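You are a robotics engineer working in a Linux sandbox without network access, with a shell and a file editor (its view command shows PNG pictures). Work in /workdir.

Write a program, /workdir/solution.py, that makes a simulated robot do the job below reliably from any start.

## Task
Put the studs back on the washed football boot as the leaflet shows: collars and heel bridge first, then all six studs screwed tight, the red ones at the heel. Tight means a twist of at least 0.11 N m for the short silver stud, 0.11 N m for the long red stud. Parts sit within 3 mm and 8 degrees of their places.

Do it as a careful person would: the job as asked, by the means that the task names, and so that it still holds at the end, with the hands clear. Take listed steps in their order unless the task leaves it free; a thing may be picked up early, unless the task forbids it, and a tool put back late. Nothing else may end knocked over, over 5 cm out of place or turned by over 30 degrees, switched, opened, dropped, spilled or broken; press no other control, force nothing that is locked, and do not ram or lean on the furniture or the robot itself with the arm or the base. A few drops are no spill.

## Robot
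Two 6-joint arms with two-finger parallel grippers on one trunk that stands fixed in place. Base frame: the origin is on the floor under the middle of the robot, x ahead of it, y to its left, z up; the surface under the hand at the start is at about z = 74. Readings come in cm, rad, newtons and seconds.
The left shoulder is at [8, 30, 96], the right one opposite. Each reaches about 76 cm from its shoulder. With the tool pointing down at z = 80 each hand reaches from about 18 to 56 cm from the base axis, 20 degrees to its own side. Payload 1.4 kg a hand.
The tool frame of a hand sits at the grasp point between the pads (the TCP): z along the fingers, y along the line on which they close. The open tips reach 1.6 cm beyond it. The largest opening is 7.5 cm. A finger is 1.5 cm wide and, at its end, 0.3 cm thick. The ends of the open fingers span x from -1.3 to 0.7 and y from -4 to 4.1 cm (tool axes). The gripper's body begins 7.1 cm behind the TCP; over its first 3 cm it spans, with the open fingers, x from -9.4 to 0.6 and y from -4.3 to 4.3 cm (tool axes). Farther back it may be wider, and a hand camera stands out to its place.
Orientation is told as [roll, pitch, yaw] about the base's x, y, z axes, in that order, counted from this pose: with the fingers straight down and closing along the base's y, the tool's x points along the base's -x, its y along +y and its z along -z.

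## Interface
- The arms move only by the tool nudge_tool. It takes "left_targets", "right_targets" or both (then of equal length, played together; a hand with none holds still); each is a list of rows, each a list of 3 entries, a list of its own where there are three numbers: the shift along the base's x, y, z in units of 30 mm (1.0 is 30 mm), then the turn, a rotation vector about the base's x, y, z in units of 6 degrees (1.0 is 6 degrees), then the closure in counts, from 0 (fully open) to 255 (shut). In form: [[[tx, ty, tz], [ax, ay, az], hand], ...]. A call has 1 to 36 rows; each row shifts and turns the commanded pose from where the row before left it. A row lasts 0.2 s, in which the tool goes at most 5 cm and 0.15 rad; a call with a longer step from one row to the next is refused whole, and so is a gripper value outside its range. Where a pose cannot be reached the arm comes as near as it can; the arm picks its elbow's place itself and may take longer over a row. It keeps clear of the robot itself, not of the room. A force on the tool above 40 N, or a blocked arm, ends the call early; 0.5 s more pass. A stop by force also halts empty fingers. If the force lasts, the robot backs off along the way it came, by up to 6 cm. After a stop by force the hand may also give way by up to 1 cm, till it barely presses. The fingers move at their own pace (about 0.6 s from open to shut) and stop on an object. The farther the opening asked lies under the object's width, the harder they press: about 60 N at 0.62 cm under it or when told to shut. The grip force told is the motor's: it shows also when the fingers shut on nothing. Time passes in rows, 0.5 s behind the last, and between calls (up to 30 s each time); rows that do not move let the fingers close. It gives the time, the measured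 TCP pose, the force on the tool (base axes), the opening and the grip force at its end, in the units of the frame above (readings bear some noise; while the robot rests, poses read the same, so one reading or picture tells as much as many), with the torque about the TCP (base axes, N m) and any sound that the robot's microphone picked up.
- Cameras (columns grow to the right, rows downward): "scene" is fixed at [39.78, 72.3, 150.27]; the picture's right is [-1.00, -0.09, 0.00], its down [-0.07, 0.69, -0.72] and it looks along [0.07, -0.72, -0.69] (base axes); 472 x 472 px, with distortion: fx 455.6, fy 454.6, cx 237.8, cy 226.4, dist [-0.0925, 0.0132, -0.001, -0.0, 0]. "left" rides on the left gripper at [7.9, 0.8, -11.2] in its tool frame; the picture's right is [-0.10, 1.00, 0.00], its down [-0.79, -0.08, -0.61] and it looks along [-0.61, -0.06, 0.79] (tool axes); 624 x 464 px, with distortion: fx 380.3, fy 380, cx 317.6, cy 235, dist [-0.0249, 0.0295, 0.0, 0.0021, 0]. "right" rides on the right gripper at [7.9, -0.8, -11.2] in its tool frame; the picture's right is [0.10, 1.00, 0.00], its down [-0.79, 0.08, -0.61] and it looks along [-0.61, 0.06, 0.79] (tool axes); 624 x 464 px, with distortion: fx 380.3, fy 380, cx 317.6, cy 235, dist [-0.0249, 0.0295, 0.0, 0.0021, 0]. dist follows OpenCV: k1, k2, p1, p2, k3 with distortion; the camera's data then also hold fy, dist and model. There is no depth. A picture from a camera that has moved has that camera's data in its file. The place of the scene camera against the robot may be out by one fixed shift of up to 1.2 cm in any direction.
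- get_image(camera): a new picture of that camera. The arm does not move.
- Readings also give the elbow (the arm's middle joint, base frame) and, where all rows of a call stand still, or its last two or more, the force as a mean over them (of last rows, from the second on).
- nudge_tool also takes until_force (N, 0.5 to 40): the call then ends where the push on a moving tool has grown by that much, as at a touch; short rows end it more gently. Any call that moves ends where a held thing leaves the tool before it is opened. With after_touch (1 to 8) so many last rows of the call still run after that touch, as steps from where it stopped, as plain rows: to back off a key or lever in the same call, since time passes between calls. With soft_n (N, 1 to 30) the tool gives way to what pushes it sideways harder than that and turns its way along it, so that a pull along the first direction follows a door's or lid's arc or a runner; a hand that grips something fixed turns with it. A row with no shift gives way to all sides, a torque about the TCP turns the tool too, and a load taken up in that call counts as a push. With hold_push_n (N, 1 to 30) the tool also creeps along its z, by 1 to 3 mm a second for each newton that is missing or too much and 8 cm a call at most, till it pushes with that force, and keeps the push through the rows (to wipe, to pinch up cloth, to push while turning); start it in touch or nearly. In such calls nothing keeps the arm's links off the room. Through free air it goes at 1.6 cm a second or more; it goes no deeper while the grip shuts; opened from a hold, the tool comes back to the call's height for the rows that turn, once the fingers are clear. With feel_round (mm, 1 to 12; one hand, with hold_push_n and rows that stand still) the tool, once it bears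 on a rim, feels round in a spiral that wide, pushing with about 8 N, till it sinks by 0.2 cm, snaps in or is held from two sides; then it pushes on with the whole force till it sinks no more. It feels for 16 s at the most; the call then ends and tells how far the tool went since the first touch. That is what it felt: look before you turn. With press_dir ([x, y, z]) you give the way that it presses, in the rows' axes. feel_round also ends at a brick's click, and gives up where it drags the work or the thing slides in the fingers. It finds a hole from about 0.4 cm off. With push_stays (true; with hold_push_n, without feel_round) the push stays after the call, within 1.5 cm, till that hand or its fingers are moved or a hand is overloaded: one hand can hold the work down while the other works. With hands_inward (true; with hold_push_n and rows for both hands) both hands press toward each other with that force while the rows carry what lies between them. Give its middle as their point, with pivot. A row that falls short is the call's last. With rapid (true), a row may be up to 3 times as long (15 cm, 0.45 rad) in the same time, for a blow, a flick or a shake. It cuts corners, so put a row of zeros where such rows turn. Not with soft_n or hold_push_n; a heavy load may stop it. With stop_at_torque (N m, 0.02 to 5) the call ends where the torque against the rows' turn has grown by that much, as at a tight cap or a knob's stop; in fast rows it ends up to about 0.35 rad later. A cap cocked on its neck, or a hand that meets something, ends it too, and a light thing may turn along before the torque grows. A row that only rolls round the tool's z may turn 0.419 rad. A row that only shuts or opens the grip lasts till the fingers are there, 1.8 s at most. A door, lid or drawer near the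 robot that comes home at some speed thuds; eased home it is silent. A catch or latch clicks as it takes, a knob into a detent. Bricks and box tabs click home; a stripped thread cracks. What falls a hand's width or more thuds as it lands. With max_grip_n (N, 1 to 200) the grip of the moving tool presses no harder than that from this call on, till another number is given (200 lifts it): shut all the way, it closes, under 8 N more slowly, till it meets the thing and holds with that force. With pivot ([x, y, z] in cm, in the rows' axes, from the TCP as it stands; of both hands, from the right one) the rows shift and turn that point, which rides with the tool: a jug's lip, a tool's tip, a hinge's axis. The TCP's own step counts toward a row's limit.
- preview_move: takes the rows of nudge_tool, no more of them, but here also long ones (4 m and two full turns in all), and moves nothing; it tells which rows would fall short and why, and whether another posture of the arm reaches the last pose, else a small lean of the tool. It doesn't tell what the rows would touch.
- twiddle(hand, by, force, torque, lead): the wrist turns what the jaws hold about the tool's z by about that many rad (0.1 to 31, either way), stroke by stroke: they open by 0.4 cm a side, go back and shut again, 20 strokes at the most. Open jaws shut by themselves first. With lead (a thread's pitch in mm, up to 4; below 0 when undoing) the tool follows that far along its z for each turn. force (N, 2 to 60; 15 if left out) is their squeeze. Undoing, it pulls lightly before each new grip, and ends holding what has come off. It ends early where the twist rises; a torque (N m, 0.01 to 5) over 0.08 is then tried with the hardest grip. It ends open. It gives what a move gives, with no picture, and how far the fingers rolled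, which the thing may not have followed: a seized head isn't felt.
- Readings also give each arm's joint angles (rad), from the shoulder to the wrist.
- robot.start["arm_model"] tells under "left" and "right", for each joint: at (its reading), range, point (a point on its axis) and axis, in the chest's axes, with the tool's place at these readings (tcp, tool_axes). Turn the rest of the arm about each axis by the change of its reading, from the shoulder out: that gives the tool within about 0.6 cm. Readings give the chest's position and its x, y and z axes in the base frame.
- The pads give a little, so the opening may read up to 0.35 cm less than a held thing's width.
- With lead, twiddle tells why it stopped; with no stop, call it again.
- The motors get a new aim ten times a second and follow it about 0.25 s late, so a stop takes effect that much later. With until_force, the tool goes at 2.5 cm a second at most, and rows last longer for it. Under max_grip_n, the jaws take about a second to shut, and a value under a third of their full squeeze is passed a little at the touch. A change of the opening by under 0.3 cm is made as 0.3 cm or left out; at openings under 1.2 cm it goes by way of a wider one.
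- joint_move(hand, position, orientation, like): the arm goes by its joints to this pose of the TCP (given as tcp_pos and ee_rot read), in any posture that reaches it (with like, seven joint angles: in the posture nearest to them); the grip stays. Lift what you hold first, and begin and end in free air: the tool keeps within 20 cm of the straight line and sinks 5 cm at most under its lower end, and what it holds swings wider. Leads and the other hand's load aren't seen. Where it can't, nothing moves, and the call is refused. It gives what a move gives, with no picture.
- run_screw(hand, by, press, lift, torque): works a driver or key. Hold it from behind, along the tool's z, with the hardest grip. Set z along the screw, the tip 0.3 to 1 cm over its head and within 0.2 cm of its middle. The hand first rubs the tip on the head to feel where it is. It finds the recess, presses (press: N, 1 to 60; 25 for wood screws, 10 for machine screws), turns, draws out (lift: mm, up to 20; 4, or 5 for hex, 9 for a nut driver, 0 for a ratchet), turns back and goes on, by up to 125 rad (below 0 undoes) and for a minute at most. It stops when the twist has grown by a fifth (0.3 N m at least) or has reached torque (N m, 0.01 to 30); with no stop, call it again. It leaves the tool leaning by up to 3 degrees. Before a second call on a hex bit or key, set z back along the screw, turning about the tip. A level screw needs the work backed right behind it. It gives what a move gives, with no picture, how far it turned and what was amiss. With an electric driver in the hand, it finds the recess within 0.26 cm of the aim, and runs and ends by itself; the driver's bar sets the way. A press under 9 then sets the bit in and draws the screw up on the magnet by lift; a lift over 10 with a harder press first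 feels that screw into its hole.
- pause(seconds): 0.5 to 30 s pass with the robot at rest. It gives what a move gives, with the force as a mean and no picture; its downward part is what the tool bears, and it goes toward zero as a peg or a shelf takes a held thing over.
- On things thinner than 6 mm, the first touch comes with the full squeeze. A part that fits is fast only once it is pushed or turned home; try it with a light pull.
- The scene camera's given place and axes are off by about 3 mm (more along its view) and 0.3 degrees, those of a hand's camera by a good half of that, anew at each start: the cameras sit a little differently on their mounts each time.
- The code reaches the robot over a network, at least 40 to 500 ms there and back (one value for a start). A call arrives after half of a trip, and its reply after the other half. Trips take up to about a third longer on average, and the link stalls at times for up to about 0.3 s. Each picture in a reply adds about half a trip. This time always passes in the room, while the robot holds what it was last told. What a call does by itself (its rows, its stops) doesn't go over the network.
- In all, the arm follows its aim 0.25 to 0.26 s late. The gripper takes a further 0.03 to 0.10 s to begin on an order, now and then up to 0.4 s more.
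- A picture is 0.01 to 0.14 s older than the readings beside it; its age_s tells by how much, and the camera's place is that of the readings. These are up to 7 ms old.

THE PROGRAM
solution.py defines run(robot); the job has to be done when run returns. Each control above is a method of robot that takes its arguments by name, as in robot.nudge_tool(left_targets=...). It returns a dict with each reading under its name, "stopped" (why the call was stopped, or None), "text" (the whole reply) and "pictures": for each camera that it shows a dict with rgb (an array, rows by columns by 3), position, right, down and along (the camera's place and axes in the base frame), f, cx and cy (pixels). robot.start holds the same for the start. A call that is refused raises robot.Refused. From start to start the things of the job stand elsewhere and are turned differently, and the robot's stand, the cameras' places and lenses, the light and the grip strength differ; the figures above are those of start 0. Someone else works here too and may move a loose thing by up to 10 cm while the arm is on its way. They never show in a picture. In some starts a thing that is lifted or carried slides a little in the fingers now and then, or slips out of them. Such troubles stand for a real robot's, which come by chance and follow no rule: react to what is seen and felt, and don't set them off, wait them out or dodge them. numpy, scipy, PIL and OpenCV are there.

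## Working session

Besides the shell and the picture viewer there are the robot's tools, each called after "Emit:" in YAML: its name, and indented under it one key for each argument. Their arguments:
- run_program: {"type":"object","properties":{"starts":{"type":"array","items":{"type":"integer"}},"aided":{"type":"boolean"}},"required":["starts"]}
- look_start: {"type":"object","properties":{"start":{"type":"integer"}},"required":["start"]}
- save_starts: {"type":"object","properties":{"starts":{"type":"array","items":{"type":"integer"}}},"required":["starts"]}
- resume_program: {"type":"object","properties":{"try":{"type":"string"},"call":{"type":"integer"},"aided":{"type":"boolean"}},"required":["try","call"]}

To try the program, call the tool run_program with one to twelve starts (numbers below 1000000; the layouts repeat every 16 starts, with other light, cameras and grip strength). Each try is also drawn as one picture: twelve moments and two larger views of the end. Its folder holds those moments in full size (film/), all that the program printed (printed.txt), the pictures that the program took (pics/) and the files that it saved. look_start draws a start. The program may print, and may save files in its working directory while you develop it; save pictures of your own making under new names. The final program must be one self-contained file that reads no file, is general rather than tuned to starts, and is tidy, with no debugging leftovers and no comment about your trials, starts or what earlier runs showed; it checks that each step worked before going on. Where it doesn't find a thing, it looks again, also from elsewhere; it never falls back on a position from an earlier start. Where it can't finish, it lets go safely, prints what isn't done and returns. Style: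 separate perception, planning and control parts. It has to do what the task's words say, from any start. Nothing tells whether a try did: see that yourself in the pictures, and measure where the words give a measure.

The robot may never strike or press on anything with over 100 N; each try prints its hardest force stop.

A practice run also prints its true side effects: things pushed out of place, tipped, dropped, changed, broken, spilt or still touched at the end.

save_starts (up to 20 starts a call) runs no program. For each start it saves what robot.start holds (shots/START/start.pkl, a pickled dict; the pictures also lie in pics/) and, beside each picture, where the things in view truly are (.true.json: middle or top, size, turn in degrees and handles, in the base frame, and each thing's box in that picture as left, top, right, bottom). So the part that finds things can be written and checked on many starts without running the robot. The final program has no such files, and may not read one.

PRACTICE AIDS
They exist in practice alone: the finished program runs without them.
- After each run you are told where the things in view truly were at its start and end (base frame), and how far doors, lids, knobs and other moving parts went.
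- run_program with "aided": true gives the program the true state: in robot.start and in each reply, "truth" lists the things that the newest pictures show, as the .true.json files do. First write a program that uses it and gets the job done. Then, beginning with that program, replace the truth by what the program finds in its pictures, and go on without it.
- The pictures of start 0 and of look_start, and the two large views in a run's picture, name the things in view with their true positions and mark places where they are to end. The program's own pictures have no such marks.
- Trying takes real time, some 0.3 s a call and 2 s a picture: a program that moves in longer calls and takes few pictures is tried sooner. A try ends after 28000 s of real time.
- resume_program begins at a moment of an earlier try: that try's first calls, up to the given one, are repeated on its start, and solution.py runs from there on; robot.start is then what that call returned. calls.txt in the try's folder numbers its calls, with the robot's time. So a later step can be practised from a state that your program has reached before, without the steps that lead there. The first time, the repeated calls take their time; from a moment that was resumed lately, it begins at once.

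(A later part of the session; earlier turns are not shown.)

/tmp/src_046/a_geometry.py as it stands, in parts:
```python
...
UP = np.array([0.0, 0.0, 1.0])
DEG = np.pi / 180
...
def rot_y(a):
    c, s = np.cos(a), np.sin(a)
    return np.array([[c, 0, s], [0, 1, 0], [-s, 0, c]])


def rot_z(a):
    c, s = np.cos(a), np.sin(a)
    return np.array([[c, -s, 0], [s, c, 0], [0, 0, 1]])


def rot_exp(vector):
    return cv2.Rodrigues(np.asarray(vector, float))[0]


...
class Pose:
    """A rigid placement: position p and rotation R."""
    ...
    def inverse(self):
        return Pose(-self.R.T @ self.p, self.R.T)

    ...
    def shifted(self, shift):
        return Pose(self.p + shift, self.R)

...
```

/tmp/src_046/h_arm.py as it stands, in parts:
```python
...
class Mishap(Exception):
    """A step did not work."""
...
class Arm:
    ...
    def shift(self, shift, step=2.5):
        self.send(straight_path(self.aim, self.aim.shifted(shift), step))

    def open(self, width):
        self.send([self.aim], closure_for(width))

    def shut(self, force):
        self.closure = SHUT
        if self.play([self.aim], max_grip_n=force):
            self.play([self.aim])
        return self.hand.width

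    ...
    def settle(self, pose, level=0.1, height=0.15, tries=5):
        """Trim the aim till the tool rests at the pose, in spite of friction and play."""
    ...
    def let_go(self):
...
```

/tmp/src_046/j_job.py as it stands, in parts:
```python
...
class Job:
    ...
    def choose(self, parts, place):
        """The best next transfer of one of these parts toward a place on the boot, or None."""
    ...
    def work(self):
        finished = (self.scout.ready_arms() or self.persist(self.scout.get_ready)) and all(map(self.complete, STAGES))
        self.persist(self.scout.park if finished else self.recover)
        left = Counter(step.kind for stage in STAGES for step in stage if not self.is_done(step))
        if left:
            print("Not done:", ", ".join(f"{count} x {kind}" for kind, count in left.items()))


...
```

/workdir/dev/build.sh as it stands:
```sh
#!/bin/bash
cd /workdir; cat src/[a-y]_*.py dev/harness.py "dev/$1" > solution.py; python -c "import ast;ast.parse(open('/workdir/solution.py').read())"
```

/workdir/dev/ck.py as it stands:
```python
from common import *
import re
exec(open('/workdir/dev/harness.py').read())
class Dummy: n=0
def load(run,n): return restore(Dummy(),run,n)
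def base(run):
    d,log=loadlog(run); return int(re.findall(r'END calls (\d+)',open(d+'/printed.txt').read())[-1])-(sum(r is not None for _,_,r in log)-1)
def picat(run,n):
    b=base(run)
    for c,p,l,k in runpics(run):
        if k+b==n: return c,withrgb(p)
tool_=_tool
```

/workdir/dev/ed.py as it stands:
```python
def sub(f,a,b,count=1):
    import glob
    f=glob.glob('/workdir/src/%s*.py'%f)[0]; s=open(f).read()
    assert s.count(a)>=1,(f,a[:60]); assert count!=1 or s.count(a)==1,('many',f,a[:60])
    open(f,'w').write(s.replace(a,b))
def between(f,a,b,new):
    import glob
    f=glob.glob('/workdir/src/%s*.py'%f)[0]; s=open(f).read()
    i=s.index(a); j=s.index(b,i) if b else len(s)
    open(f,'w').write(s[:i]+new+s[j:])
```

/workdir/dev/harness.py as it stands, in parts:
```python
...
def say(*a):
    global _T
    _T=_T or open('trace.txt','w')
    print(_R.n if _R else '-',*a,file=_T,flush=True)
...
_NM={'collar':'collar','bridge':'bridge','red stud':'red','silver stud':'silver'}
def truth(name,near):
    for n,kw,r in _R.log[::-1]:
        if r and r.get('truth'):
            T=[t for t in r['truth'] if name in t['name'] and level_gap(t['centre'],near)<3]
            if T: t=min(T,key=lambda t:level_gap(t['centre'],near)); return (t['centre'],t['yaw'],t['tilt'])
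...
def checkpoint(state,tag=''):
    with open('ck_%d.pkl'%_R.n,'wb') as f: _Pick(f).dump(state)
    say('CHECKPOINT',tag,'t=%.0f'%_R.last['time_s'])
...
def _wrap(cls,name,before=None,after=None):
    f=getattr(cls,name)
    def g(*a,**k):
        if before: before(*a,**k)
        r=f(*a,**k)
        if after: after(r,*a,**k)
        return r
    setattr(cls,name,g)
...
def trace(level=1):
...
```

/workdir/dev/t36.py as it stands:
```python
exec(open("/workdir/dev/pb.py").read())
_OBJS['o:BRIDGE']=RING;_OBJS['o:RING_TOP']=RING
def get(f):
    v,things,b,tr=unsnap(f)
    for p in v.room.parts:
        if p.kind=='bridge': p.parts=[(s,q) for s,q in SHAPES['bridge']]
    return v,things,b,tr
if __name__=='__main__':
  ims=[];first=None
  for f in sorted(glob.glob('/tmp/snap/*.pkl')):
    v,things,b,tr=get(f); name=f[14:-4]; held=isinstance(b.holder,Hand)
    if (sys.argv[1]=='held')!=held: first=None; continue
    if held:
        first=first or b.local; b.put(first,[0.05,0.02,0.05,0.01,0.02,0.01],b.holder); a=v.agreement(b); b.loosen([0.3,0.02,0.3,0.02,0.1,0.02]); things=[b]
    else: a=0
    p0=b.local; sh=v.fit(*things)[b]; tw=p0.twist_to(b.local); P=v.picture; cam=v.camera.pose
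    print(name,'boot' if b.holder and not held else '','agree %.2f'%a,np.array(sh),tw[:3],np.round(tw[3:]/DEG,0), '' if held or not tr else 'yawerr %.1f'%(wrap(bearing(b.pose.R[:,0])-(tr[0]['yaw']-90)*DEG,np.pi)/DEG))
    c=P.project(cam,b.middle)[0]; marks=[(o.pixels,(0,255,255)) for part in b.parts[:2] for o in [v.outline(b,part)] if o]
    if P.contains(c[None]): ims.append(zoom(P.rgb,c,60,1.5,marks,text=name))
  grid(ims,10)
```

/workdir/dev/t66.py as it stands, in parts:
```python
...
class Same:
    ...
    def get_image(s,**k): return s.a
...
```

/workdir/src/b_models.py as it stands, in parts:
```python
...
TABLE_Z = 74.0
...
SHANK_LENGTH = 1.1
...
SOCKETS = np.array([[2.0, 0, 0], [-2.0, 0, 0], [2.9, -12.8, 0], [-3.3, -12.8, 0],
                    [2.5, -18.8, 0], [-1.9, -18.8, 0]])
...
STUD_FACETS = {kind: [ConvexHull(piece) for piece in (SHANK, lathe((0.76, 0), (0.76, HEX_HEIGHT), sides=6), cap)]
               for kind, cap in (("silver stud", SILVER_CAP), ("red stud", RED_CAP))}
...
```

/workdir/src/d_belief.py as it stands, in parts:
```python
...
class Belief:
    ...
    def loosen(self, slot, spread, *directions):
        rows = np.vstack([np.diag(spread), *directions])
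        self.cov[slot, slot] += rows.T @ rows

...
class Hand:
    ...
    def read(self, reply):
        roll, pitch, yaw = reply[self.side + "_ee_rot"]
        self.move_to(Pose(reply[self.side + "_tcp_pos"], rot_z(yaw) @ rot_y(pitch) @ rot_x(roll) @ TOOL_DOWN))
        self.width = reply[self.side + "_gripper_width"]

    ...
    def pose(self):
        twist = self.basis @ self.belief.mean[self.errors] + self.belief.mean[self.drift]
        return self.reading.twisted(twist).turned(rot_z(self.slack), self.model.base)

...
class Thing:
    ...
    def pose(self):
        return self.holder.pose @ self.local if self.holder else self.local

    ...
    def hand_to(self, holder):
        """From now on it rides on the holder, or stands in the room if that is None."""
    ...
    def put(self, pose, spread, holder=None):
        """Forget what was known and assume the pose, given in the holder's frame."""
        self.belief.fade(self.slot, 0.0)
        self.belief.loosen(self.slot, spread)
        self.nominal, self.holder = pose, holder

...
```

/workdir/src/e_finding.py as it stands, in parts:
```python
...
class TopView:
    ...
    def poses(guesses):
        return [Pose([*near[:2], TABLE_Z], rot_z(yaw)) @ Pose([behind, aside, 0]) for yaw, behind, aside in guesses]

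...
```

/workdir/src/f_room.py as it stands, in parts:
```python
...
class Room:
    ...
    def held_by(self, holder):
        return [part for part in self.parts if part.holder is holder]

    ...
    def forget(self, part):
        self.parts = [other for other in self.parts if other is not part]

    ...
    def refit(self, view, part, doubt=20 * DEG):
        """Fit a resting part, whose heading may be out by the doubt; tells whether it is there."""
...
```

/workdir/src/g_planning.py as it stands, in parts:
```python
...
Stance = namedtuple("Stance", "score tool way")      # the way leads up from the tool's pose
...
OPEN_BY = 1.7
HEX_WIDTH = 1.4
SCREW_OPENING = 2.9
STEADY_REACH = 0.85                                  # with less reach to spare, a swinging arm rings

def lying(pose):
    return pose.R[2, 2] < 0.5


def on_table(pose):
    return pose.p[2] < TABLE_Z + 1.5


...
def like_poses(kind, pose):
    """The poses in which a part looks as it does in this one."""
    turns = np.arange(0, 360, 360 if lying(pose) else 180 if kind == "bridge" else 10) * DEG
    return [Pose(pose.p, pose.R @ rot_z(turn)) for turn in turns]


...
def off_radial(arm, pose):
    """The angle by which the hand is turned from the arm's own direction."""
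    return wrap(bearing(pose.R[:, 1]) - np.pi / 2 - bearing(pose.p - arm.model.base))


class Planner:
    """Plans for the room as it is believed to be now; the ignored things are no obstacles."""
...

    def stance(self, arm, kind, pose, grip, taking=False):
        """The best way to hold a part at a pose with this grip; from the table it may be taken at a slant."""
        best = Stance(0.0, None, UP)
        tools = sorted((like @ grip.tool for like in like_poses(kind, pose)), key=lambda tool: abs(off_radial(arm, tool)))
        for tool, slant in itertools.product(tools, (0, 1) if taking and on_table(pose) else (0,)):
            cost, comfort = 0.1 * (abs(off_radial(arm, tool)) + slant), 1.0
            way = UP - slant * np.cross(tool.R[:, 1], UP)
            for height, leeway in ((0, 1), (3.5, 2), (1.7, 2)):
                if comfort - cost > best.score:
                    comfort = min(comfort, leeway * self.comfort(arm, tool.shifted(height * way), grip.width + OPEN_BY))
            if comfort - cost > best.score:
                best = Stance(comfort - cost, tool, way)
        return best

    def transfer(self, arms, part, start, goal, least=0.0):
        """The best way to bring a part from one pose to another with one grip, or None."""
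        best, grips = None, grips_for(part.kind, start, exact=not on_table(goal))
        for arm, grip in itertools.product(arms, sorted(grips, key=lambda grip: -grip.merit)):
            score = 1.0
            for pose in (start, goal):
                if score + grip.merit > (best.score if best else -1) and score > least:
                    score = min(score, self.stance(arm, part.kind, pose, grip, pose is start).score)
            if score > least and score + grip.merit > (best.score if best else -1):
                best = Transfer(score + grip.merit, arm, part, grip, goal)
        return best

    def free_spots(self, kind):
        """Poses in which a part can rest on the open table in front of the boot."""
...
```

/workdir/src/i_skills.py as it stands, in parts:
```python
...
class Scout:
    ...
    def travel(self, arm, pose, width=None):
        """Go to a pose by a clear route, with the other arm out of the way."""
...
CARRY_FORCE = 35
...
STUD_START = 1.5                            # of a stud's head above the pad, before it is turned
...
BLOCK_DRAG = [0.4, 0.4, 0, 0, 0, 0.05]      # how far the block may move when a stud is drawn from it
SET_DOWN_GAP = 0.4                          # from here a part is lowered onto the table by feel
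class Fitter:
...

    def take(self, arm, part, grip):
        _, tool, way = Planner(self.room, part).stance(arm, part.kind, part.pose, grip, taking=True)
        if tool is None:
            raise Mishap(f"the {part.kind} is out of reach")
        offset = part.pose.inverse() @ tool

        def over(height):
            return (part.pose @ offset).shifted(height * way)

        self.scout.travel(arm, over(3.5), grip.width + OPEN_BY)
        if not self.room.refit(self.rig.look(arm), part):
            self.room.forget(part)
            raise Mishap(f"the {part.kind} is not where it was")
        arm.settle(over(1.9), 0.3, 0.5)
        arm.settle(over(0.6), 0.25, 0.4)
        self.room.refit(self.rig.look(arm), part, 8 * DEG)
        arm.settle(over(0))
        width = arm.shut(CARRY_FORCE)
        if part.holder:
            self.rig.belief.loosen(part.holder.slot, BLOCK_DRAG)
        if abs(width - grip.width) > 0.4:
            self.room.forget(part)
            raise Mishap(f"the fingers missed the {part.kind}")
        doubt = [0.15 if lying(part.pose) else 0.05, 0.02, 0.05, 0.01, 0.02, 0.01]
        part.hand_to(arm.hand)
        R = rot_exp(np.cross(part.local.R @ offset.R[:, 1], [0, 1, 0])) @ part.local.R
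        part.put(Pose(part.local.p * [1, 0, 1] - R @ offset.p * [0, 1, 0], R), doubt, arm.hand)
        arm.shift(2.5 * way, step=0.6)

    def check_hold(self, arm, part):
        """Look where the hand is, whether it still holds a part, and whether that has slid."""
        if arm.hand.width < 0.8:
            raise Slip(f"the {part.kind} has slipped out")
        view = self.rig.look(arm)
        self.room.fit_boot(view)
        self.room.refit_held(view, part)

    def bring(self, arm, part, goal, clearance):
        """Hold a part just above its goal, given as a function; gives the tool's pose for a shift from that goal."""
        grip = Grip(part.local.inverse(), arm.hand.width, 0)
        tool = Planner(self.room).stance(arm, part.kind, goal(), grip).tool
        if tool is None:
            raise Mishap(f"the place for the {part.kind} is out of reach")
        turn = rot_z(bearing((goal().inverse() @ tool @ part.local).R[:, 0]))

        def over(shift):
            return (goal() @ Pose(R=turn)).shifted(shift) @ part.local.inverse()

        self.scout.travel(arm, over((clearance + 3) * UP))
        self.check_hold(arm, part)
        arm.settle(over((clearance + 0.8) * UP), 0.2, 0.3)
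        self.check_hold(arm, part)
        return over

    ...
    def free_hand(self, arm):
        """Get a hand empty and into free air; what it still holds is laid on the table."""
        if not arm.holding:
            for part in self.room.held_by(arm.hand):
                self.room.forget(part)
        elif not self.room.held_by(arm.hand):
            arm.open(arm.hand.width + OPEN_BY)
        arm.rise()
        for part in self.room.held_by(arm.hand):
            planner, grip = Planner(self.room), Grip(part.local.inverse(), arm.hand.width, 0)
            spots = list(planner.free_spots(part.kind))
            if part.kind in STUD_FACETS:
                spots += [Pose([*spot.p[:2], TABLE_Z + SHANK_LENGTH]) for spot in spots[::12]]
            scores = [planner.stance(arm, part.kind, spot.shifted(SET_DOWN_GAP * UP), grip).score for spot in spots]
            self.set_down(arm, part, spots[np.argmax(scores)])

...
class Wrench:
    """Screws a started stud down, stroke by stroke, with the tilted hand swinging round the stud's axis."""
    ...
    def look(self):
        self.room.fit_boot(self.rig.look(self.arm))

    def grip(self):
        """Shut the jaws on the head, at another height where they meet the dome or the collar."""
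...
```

```bash
cd /workdir/dev; grep -l "random\|rng" t*.py; for f in t5[0-9].py t6*.py; do echo "== $f: $(wc -l <$f) $(sed -n '2,3p' $f | cut -c1-150 | tr '\n' '|')"; done; cat pb.py; cat res.py; cat drop.py | head -40; ls ../shots | tr '\n' ' '; nproc
```

```text
t41.py
t64.py
== t50.py: 42 def shade2(view, kind, pose, corner, size):|    image, camera = np.zeros((size, size), np.float32), view.camera.pose|
== t51.py: 14 import glob,re|for f in sorted(glob.glob('/workdir/runs/03[013]_*/trace.txt')):|
== t52.py: 12 out=pickle.load(open('/workdir/runs/039_start104/probe.pkl','rb')); M=ARMS['left']|room=Room(Belief()); P=Planner(room)|
== t53.py: 16 from multiprocessing import Pool|def one(f):|
== t54.py: 28 from multiprocessing import Pool|yaws=np.arange(0,360,8)*DEG|
== t55.py: 18 run='041_222'|class One:|
== t56.py: 18 from multiprocessing import Pool|import io,contextlib|
== t57.py: 46 from multiprocessing import Pool|def cands(view, near, reach, covers):|
== t58.py: 11 SEEN_SIZES={c.kind:(c.lengths,c.widths) for n,c in CUES.items() if n!="glint"}|R=pickle.load(open('/tmp/t57.pkl','rb'))|
== t59.py: 21 ims=[]|def lab(c,r,t):|
== t6.py: 14 for lay in range(16):|    for st in range(lay,100,16):|
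== t60.py: 11 A=[(c,r) for r in R for c in r[2] if 'match' in c and c['glint']>.25 and c['whole']>.6 and c['alone']>.5]|for name,f in (('true',lambda c:c['is'] and 'silver' in c['is']),('other',lambda c:c['is'] and 'silver' not in c['is']),('false',lambda c:not c['is'])|
== t61.py: 13 def found(r,t,f): return any(f(c) and c['is']==t['name'] for c in r[2])|old=lambda c:c['kind']=='silver stud' and ok(c,.97,.7)|
== t62.py: 17 from multiprocessing import Pool|def one(f):|
== t63.py: 5 A=[(c,r) for r in R for c in r[2] if c['kind']=='bridge' and ok(c,.7,.6)]|print('true glint',np.percentile([c['glint'] for c,r in A if c['is'] and 'bridge' in c['is']],[0,2,10,50]),'alone',np.percentile([c['alone'] for c,r i|
== t64.py: 37 from multiprocessing import Pool|def one(d):|
== t65.py: 17 for d in sorted(glob.glob('/workdir/runs/0[234]*_start*')):|    if not os.path.exists(d+'/log.pkl') or not os.path.exists(d+'/trace.txt'): continue|
== t66.py: 66 import re,multiprocessing as mp|VAR=sys.argv[1] if len(sys.argv)>1 else ''|
exec(open("/workdir/dev/ck.py").read())
class Playback:
    Refused=RuntimeError
    def __init__(s,run):
        d,s.log=loadlog(run); s.start=dict(s.log[0][2]); s.k=0
        s.start['pictures']={c:withrgb(dict(p,file=d+'/pics/000_%s.png'%c)) for c,p in s.start['pictures'].items()}
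        s.pics={n:p for c,p,l,n in runpics(run)}
    def __getattr__(s,name):
        def call(**kw):
            s.k+=1; nm,kw0,r=s.log[s.k]; assert nm==name,(s.k,nm,name)
            return dict(r,pictures={kw['camera']:withrgb(s.pics[s.k])}) if name=='get_image' else r
        return call
def snap(name,obj):
    with open('/tmp/snap/%s.pkl'%name,'wb') as f: _Pick(f).dump(obj)
def unsnap(path):
    with open(path,'rb') as f: u=_Unpick(f); u.robot=None; return u.load()
def main(robot):
    trace(2); job=restore(robot,RUN,CALL)
    try: job.work()
    finally: checkpoint(job,'end')
def main(robot):
    trace(2); job=Job(robot)
    rng=np.random.default_rng(int(np.asarray(robot.start['pictures']['scene']['rgb']).sum())%100000+SALT)
    play=Arm.play; state={'n':0}
    def dropping(arm,aims,**k):
        held=job.room.held_by(arm.hand)
        if held and arm.holding and held[0].kind in KINDS and state['n']<MOST and rng.random()<RATE*(1+len(aims)/6):
            cut=int(rng.integers(len(aims)))
            if cut: play(arm,aims[:cut]); aims=aims[cut:]
            state['n']+=1; at=held[0].pose.p
            robot.nudge_tool(**{arm.side+'_targets':[[[0,0,0],[0,0,0],closure_for(arm.hand.width+0.6)]]*5})
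            r=robot.get_image(camera='scene')
            T=[(t['centre'],t['yaw'],t['tilt']) for t in r['truth'] if _NM[held[0].kind] in t['name'] and 'block' not in t['name']]
            say('DROP',held[0].kind,at,T); print('DROP',robot.n,held[0].kind,at)
        return play(arm,aims,**k)
    Arm.play=dropping
    def quick(w): w.part.tight=True
    Wrench.tighten=quick
    try: job.work()
    finally: checkpoint(job,'end')
0 1 10 11 12 13 14 15 16 17 18 19 2 20 21 22 23 24 25 26 27 28 29 3 30 31 34 4 5 50 6 66 7 8 82 9 2
```

```bash
cd /workdir/dev; cat t41.py; cat t64.py; cat ck.py; python - <<'E'
import json,glob,numpy as np
for s in range(16):
    T={}
    for f in glob.glob(f'/workdir/shots/{s}/**/*.true.json',recursive=True):
        j=json.load(open(f))
        for t in (j if isinstance(j,list) else j.get('things',j)):
            T[(t['name'],tuple(np.round(t['centre'],0)))]=t
    print(s,[(k[0].split()[-1][:5],*map(int,k[1][:2]),int(t['yaw'])) for k,t in T.items() if 'stud' not in k[0].split()[-1] or k[1][2]<75.5])
E
```

```text
__name__="x"; exec(open("t36.py").read()); __name__="__main__"
ims=[]; rng=np.random.default_rng(0); slide=float(sys.argv[1])
for f in sorted(glob.glob('/tmp/snap2/*.pkl')):
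    v,things,b,tr=get(f); name=f[15:-4]; b.parts=HELD_SHAPES[b.kind]; p0=b.local; R=b.holder.pose.R
    b.nominal=b.nominal.shifted(slide*R[2]*[1,0,1])
    a=v.agreement(b); v.room.refit_held(v,b); tw=p0.twist_to(b.local); P=v.picture; cam=v.camera.pose
    print(name,b.kind[:3],'t%.0f'%(np.arccos(-R[2,2])/DEG),'%.2f>%.2f'%(a,v.agreement(b)),R@tw[:3],'%.0f'%(tw[4]/DEG),end=' | ' if len(ims)%2==0 else '\n')
    c=P.project(cam,b.pose.p)[0]; marks=[(o.pixels,(0,255,255)) for part in b.parts[:2] for o in [v.outline(b,part)] if o]
    ims.append(zoom(P.rgb,c,42,1.7,marks,text=name))
grid(ims,13)
exec(open("/workdir/dev/pb.py").read())
from multiprocessing import Pool
def one(d):
    run=os.path.basename(d).replace('start',''); cks=sorted(int(f.split('_')[-1][:-4]) for f in glob.glob(d+'/ck_*.pkl'))
    job=load(run,cks[0]); room=job.room; rng=np.random.default_rng(int(run[-3:])); out=[]
    _,log=loadlog(run); shift=None; T={}
    for n,kw,r in log[:cks[0]+1][::-1]:
        for t in (r or {}).get('truth') or []:
            if t['centre'][2]<75 and any(k in t['name'] for k in SHAPES): T.setdefault((t['name'],round(t['centre'][0]),round(t['centre'][1])),t)
    room.forget_table(); parts=[]
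    heel=[t for n,kw,r in log[::-1] for t in (r or {}).get('truth') or [] if 'bridge' in t['name'] and t['centre'][2]>85][0]
    shift=(room.boot.pose.p-heel['centre'])*[1,1,0]
    for t in T.values():
        kind=[k for k in ('collar','bridge','silver stud') if k in t['name']][0]
        p=Part(room.belief,kind,Pose(),np.zeros(6)); p.rest(np.array(t['centre'])+shift,(t['yaw']-90)*DEG,.3); room.parts.append(p); parts.append(p)
    for part in parts:
        home=part.pose; others=[p for p in parts if p is not part]
        for k in range({'collar':4}.get(part.kind,14)):
            for _ in range(50):
                place=home.p+rng.uniform(5,10)*heading(rng.uniform(0,7)); part.rest(place,rng.uniform(0,7),.3)
                sp=load_spheres(part); sp[:,2]=74.6; pl=Planner(room,part)
                g=min(s.distance(q.local(sp[:,:3])).min() for s,q in pl.solids)-1.1
                if g>0.7: break
            goal=Pose([0,0,0]) if part.kind=='bridge' else Pose(SOCKETS[3]+(STUD_START*UP if 'stud' in part.kind else 0))
            keep=room.parts
            if part.kind!='collar': room.parts=[p for p in keep if p.holder or p is part or (part.kind=='bridge' and p.kind!='collar')]
            t=job.choose([part],goal); room.parts=keep
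            out.append((run,part.kind,room.boot.pose.local(part.pose.p)[:2],part.pose.p[:2],(bearing(part.pose.R[:,1])/DEG-90),g,t.score if t else -9,t and on_table(t.goal)))
        part.put(home,np.zeros(6))
    return out
R=sum(Pool(2).map(one,sorted(glob.glob('/workdir/runs/041_*')),1),[])
_pickle.dump(R,open('/tmp/t64.pkl','wb'))
for kind in SHAPES:
    A=[r for r in R if r[1]==kind]
    if A: print(kind,len(A),'none',sum(r[6]==-9 for r in A),'low',sum(-9<r[6]<.3 for r in A),'detour',sum(bool(r[7]) for r in A))
for r in R:
    if r[6]<0: print(r[0],r[1],r[2],r[3],'yaw %.0f gap %.1f score %.2f'%r[4:7])
from common import *
import re
exec(open('/workdir/dev/harness.py').read())
class Dummy: n=0
def load(run,n): return restore(Dummy(),run,n)
def base(run):
    d,log=loadlog(run); return int(re.findall(r'END calls (\d+)',open(d+'/printed.txt').read())[-1])-(sum(r is not None for _,_,r in log)-1)
def picat(run,n):
    b=base(run)
    for c,p,l,k in runpics(run):
        if k+b==n: return c,withrgb(p)
tool_=_tool
0 [('colla', 52, 26, 75), ('colla', 58, 38, 165), ('colla', 44, 16, 145), ('colla', 63, 17, -84), ('bridg', 73, 19, 116), ('block', 46, -27, -95)]
1 [('colla', 35, 35, 16), ('colla', 39, 49, -49), ('colla', 54, 35, -128), ('colla', 54, 28, -51), ('bridg', 77, 38, -70), ('stud', 50, -6, 152), ('block', 45, -15, -79)]
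2 [('colla', 39, 20, -72), ('colla', 54, 29, 114), ('colla', 43, 13, 93), ('colla', 44, 31, 57), ('bridg', 76, 28, 127), ('block', 45, -24, -68), ('leafl', 72, -3, -86)]
3 [('colla', 34, -16, -95), ('colla', 46, -10, 93), ('colla', 62, -13, 42), ('colla', 59, 2, -158), ('bridg', 51, -5, -99), ('block', 52, -47, -106)]
4 [('colla', 47, 28, -7), ('colla', 47, 41, 165), ('colla', 52, 32, -17), ('bridg', 65, 31, 5), ('block', 41, -19, -71), ('leafl', 78, -7, -86)]
5 [('colla', 28, 4, 68), ('colla', 34, 23, -116), ('colla', 62, 8, 49), ('colla', 44, 23, -73), ('bridg', 62, 15, 30), ('stud', 52, -32, 78), ('block', 43, -24, -92)]
6 [('colla', 20, 41, 69), ('colla', 42, 50, -122), ('colla', 33, 63, -70), ('bridg', 30, 46, -156), ('block', 61, 16, -69), ('leafl', 57, 59, -42), ('cup', 61, -64, -140)]
7 [('colla', 35, 14, 6), ('colla', 44, 18, -135), ('colla', 52, 9, -157), ('colla', 38, 19, -68), ('bridg', 62, 16, -170), ('block', 48, -38, -59), ('leafl', 74, -11, -100)]
8 [('colla', 59, 25, -152), ('colla', 46, 44, -119), ('colla', 42, 14, -110), ('colla', 50, 27, 44), ('bridg', 74, 21, -144), ('block', 50, -28, -76), ('leafl', 78, -10, -95)]
9 [('colla', 56, 29, 89), ('colla', 50, 44, 97), ('colla', 62, 25, 43), ('colla', 52, 31, -163), ('bridg', 67, 39, 174), ('block', 45, -16, -79)]
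10 [('colla', 44, 9, 70), ('colla', 54, 18, 164), ('colla', 62, 16, -111), ('colla', 58, 26, -54), ('bridg', 65, 26, 172), ('block', 51, -22, -113)]
11 [('colla', 34, 22, -31), ('colla', 53, 35, -27), ('colla', 42, 18, -71), ('colla', 56, 14, -29), ('bridg', 68, 28, -101), ('block', 48, -25, -89), ('leafl', 75, -6, -96)]
12 [('colla', 37, 16, -67), ('colla', 53, 26, 59), ('colla', 40, 5, 8), ('colla', 58, 24, -6), ('bridg', 56, 17, -1), ('block', 48, -35, -69)]
13 [('colla', 45, 22, -78), ('colla', 51, 23, -81), ('colla', 59, 17, 92), ('colla', 44, 28, -114), ('bridg', 59, 34, 153), ('block', 46, -25, -66), ('leafl', 80, -13, -107)]
14 [('colla', 42, 40, 118), ('colla', 62, 27, -64), ('colla', 43, 50, -170), ('bridg', 68, 37, -142), ('stud', 48, -20, -84), ('block', 45, -7, -128), ('leafl', 80, 10, -93)]
15 [('colla', 34, 26, 90), ('colla', 42, 33, -157), ('colla', 54, 26, 79), ('colla', 48, 30, -100), ('bridg', 57, 38, 168), ('block', 54, -22, -85), ('leafl', 72, 12, -91)]
```

```bash
cd /workdir/dev; cat > /tmp/e.py <<'E'
from ed import *
sub('g_','    return pose.R[2, 2] < 0.5\n','    return pose.R[2, 2] < 0.9\n')
sub('g_','''HEX_WIDTH = 1.4
''','''HEX_WIDTH = 1.4
ON_FLATS = 1.35                                      # the jaws read less than this on a head's flats
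''')
sub('g_','''    def stance(self, arm, kind, pose, grip, taking=False):
        """The best way to hold a part at a pose with this grip; from the table it may be taken at a slant."""
        best = Stance(0.0, None, UP)
        tools = sorted((like @ grip.tool for like in like_poses(kind, pose)), key=lambda tool: abs(off_radial(arm, tool)))
        for tool, slant in itertools.product(tools, (0, 1) if taking and on_table(pose) else (0,)):
''','''    def stance(self, arm, poses, grip, taking=False):
        """The best way to hold a part in one of these poses; from the table it may be taken at a slant."""
        best = Stance(0.0, None, UP)
        tools = sorted((pose @ grip.tool for pose in poses), key=lambda tool: abs(off_radial(arm, tool)))
        for tool, slant in itertools.product(tools, (0, 1) if taking and on_table(poses[0]) else (0,)):
''')
sub('g_','self.stance(arm, part.kind, pose, grip, pose is start)','self.stance(arm, like_poses(part.kind, pose), grip, pose is start)')
between('i_','    def take(self, arm, part, grip):','    def check_hold','''    def close_on(self, arm, part, grip, stance):
        """Shut the jaws on a resting part; gives the pose that the tool was to have in the part's frame."""
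        offset = part.pose.inverse() @ stance.tool

        def over(height):
            return (part.pose @ offset).shifted(height * stance.way)

        self.scout.travel(arm, over(3.5), grip.width + OPEN_BY)
        if not self.room.refit(self.rig.look(arm), part):
            self.room.forget(part)
            raise Mishap(f"the {part.kind} is not where it was")
        arm.settle(over(1.9), 0.3, 0.5)
        arm.settle(over(0.6), 0.25, 0.4)
        self.room.refit(self.rig.look(arm), part, 8 * DEG)
        arm.settle(over(0))
        width = arm.shut(CARRY_FORCE)
        if part.holder:
            self.rig.belief.loosen(part.holder.slot, BLOCK_DRAG)
        if abs(width - grip.width) > 0.4:
            self.room.forget(part)
            raise Mishap(f"the fingers missed the {part.kind}")
        return offset

    def take(self, arm, part, grip):
        """Lift a part; a stud in the block is taken by its flats, since it would roll off its corners."""
        planner = Planner(self.room, part)
        stance = planner.stance(arm, like_poses(part.kind, part.pose), grip, taking=True)
        if stance.tool is None:
            raise Mishap(f"the {part.kind} is out of reach")
        offset = self.close_on(arm, part, grip, stance)
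        if part.holder and arm.hand.width > ON_FLATS:
            gripped = part.pose @ offset @ grip.tool.inverse()
            turned = planner.stance(arm, [gripped @ Pose(R=rot_z(turn * DEG)) for turn in (-30, 30)], grip)
            if turned.score > 0.3:
                arm.let_go()
                offset = self.close_on(arm, part, grip, turned)
        doubt = [0.15 if lying(part.pose) else 0.05, 0.02, 0.05, 0.01, 0.02, 0.01]
        part.hand_to(arm.hand)
        held = part.local @ offset @ grip.tool.inverse()
        R = rot_exp(np.cross(held.R @ grip.tool.R[:, 1], [0, 1, 0])) @ held.R
        part.put(Pose(held.p * [1, 0, 1] - R @ grip.tool.p * [0, 1, 0], R), doubt, arm.hand)
        arm.shift(2.5 * stance.way, step=0.6)

''')
sub('i_','Planner(self.room).stance(arm, part.kind, goal(), grip).tool','Planner(self.room).stance(arm, like_poses(part.kind, goal()), grip).tool')
sub('i_','''            if part.kind in STUD_FACETS:
                spots += [Pose([*spot.p[:2], TABLE_Z + SHANK_LENGTH]) for spot in spots[::12]]
            scores = [planner.stance(arm, part.kind, spot.shifted(SET_DOWN_GAP * UP), grip).score for spot in spots]
''','''            if part.kind in STUD_FACETS:        # on its shank's end, leaning so far that it lies down
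                spots += [spot.shifted(0.25 * UP) @ Pose(R=rot_y(-45 * DEG)) for spot in spots]
            scores = [planner.stance(arm, like_poses(part.kind, spot.shifted(SET_DOWN_GAP * UP)), grip).score
                      for spot in spots]
''')
E
PYTHONPATH=.:$PYTHONPATH python /tmp/e.py; cat common.py | head -30; grep -n "stance(" ../src/*.py
cat > t67.py <<'E'
exec(open("/workdir/dev/pb.py").read())
# feasibility of regrips and of leaning set-downs in the known layouts
from multiprocessing import Pool
def one(d):
    run=os.path.basename(d).replace('start',''); cks=sorted(int(f.split('_')[-1][:-4]) for f in glob.glob(d+'/ck_*.pkl'))
    job=load(run,cks[5]); room=job.room; out=[]
    for part in room.held_by(room.block):
        for socket in ([SOCKETS[4],SOCKETS[3]] if part.kind[0]=='s' else [SOCKETS[0]]):
            t=job.choose([part],Pose(socket+STUD_START*UP))
            if not t: out.append('none'); continue
            P=Planner(room,part); st=P.stance(t.arm,like_poses(part.kind,part.pose),t.grip,True)
            g=st.tool@t.grip.tool.inverse()
            tu=P.stance(t.arm,[g@Pose(R=rot_z(a*DEG)) for a in (-30,30)],t.grip)
            spots=list(P.free_spots(part.kind)); spots+=[s.shifted(.25*UP)@Pose(R=rot_y(-45*DEG)) for s in spots]
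            sc=[P.stance(t.arm,[s.shifted(.4*UP)],t.grip).score for s in spots]
            out.append('%s%.1f/%.1f/%.1f'%(t.arm.side[0],st.score,tu.score,max(sc)))
    return run+' L%d '%(int(run[-3:])%16)+' '.join(out)
ds={int(d[-3:])%16:d for d in sorted(glob.glob('/workdir/runs/04[345]_start2*'))}
for r in Pool(2).imap(one,[ds[k] for k in sorted(ds)]): print(r,flush=True)
E
time python t67.py
```

```text
import sys,pickle,glob,time,json,os
from PIL import Image
import numpy as np
np.set_printoptions(precision=2,suppress=True,linewidth=170)
SRC='\n'.join(open(f).read() for f in sorted(glob.glob(os.environ.get('SRC','/workdir/src')+'/[a-y]_*.py')))
WHOLE='/tmp/whole%s.py'%('_old' if os.environ.get('SRC') else ''); open(WHOLE,'w').write(SRC)
exec(compile(SRC,WHOLE,'exec'))
def reading_pose(r,side):
    a=r[side+'_ee_rot']; return Pose(r[side+'_tcp_pos'],rot_z(a[2])@rot_y(a[1])@rot_x(a[0])@TOOL_DOWN)
def start(st): return pickle.load(open(f'/workdir/shots/{st}/start.pkl','rb'))
def logpics(run):
    log=pickle.load(open(glob.glob(f'/workdir/runs/{run}*/log.pkl')[0],'rb')); out=[]; last=None;n=-1
    for name,kw,r in log:
        if r is not None: n+=1
        if r and 'left_tcp_pos' in r: last=r
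        if name=='get_image': out.append((kw['camera'],r['pictures'][kw['camera']],last,n))
    return out
def grid(ims,cols,out='/workdir/pics/m.png'):
    h=max(i.shape[0] for i in ims);w=max(i.shape[1] for i in ims); rows=(len(ims)+cols-1)//cols
    M=np.zeros((rows*h,cols*w,3),np.uint8)
    for k,i in enumerate(ims): M[k//cols*h:k//cols*h+i.shape[0],k%cols*w:k%cols*w+i.shape[1]]=np.clip(i,0,255)
    Image.fromarray(M).save(out)
def zoom(rgb,c,half,z,marks=(),flip=True,text=None):
    u0=np.round(c).astype(int)-half
    im=cv2.getRectSubPix(np.ascontiguousarray(rgb),(2*half,2*half),tuple(map(float,u0+half-.5)))
    im=cv2.resize(im,None,fx=z,fy=z,interpolation=cv2.INTER_CUBIC)
    for U,col in marks:
        for u in np.reshape(U,(-1,2)):
            if np.abs(u).max()<5000: cv2.circle(im,tuple(np.round((u-u0+.5)*z-.5).astype(int)),1,col,-1)
    im=np.ascontiguousarray(im[::-1,::-1] if flip else im)
../src/b_models.py:52:    def distance(self, points):
../src/f_room.py:19:        self.parts = (HELD_SHAPES if isinstance(holder, Hand) else SHAPES)[self.kind]
../src/g_planning.py:74:        things = [thing for thing in room.things() if not isinstance(thing.holder, Hand)]
../src/g_planning.py:85:                gaps[near] = np.minimum(gaps[near], shape.distance(local[near]))
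../src/g_planning.py:102:    def stance(self, arm, poses, grip, taking=False):
../src/g_planning.py:123:                    score = min(score, self.stance(arm, like_poses(part.kind, pose), grip, pose is start).score)
../src/i_skills.py:173:        stance = planner.stance(arm, like_poses(part.kind, part.pose), grip, taking=True)
../src/i_skills.py:179:            turned = planner.stance(arm, [gripped @ Pose(R=rot_z(turn * DEG)) for turn in (-30, 30)], grip)
../src/i_skills.py:201:        tool = Planner(self.room).stance(arm, like_poses(part.kind, goal()), grip).tool
../src/i_skills.py:254:            scores = [planner.stance(arm, like_poses(part.kind, spot.shifted(SET_DOWN_GAP * UP)), grip).score
045_240 L0 r1.0/1.0/1.0 r1.0/0.9/1.0 r1.0/1.0/1.0 r1.0/1.0/1.0 r1.0/1.0/1.0 r1.0/1.0/1.0 r1.0/1.0/1.0 r1.0/1.0/1.0
045_257 L1 l1.0/1.0/1.0 l1.0/1.0/1.0 l1.0/0.9/1.0 l1.0/0.9/1.0 l1.0/0.3/1.0 l1.0/0.3/1.0 l1.0/1.0/1.0 l1.0/0.6/1.0
045_242 L2 r1.0/0.9/1.0 r1.0/0.9/1.0 r1.0/0.9/1.0 r1.0/0.9/1.0 l1.0/0.0/1.0 r1.0/1.0/1.0 r1.0/0.9/1.0 r1.0/0.9/1.0 r1.0/1.0/1.0 r1.0/1.0/1.0
045_243 L3 r1.0/1.0/1.0 r1.0/0.9/1.0 r1.0/1.0/1.0 r1.0/1.0/1.0 r0.9/0.0/1.0 r0.9/0.0/1.0 r1.0/1.0/1.0 r1.0/1.0/1.0 r0.9/0.0/1.0 r0.9/0.0/1.0
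045_244 L4 r1.0/0.9/1.0 l1.0/1.0/1.0 r1.0/1.0/1.0 r1.0/1.0/1.0 r1.0/0.9/1.0 l1.0/1.0/1.0 r1.0/1.0/1.0 r1.0/1.0/1.0 r1.0/0.9/1.0 l1.0/0.8/1.0
045_261 L5 r1.0/1.0/1.0 r1.0/0.9/1.0 r1.0/0.9/1.0 r1.0/0.9/1.0 r1.0/1.0/1.0 r1.0/1.0/1.0 r1.0/0.9/1.0 r1.0/0.9/1.0
045_278 L6 l1.0/0.9/1.0 l1.0/0.9/1.0 l1.0/0.9/1.0 l1.0/0.9/1.0 l1.0/0.9/1.0 l1.0/0.9/1.0 l1.0/1.0/1.0 l1.0/1.0/1.0 l1.0/0.0/1.0 l1.0/0.5/1.0
045_247 L7 r1.0/1.0/1.0 r1.0/1.0/1.0 r1.0/0.9/1.0 r1.0/0.9/1.0 r1.0/0.9/1.0 r1.0/0.9/1.0 r1.0/1.0/1.0 r1.0/1.0/1.0 r1.0/0.9/1.0
044_232 L8 r1.0/0.9/1.0 r1.0/0.9/1.0 r1.0/1.0/1.0 r1.0/1.0/1.0 r1.0/0.9/1.0 r1.0/0.9/1.0 r1.0/1.0/1.0 r1.0/1.0/1.0 r1.0/0.9/1.0 r1.0/1.0/1.0
045_249 L9 r1.0/1.0/1.0 l1.0/1.0/1.0 l1.0/1.0/1.0 l1.0/0.7/1.0 r1.0/0.9/1.0 l1.0/0.9/1.0 l1.0/1.0/1.0 l1.0/1.0/1.0 l1.0/0.5/1.0 l1.0/0.7/1.0
044_234 L10 r1.0/0.9/1.0 r1.0/0.9/1.0 r1.0/0.9/1.0 r1.0/0.9/1.0 r1.0/0.9/1.0 r1.0/1.0/1.0 r1.0/1.0/1.0 r1.0/0.9/1.0 r1.0/0.9/1.0 r1.0/1.0/1.0
044_235 L11 r1.0/0.9/1.0 r1.0/0.9/1.0 r1.0/1.0/1.0 r1.0/1.0/1.0 r1.0/0.9/1.0 r1.0/0.9/1.0 r1.0/1.0/1.0 r1.0/1.0/1.0 r1.0/0.9/1.0 r1.0/1.0/1.0
044_236 L12 r1.0/0.9/1.0 r1.0/0.9/1.0 r1.0/1.0/1.0 r1.0/1.0/1.0 r1.0/1.0/1.0 r1.0/1.0/1.0 r1.0/0.9/1.0 r1.0/0.9/1.0 r1.0/1.0/1.0 r1.0/1.0/1.0
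045_253 L13 r1.0/1.0/1.0 r1.0/1.0/1.0 r1.0/1.0/1.0 r1.0/1.0/1.0 r1.0/1.0/1.0 r1.0/0.9/1.0 r1.0/1.0/1.0 r1.0/1.0/1.0 r1.0/0.9/1.0 r1.0/0.9/1.0
045_270 L14 l1.0/1.0/1.0 l0.9/0.0/1.0 l1.0/0.9/1.0 l1.0/0.9/1.0 r1.0/0.9/1.0 r1.0/0.9/1.0 r1.0/0.7/1.0 r1.0/0.7/1.0
044_239 L15 r1.0/1.0/1.0 r1.0/1.0/1.0 r1.0/1.0/1.0 r1.0/1.0/1.0 r1.0/1.0/1.0 r1.0/1.0/1.0 r1.0/1.0/1.0 r1.0/1.0/1.0 r1.0/1.0/1.0 r1.0/0.9/1.0
real	0m33.277s
user	1m2.531s
sys	0m0.250s
```

```bash
cd /workdir/dev; cat > lay.py <<'E'
def main(robot):
    trace(2); job=Job(robot); seen=set(); press=Fitter.press_home
    def failing(f,arm,part,*a,**k):
        if part.kind in STUD_FACETS and part.kind not in seen:
            seen.add(part.kind); raise Mishap('forced')
        return press(f,arm,part,*a,**k)
    Fitter.press_home=failing
    _wrap(Fitter,'set_down',after=lambda r,f,arm,part,spot:(robot.get_image(camera=arm.side),say('SETDOWN',part.kind,spot.p,'lean %.0f'%(np.arccos(spot.R[2,2])/DEG),truth(_NM[part.kind],spot.p))))
    def quick(w): w.part.tight=True
    Wrench.tighten=quick
    try: job.work()
    finally: checkpoint(job,'end')
E
./build.sh lay.py
```

```text
(no output)
```

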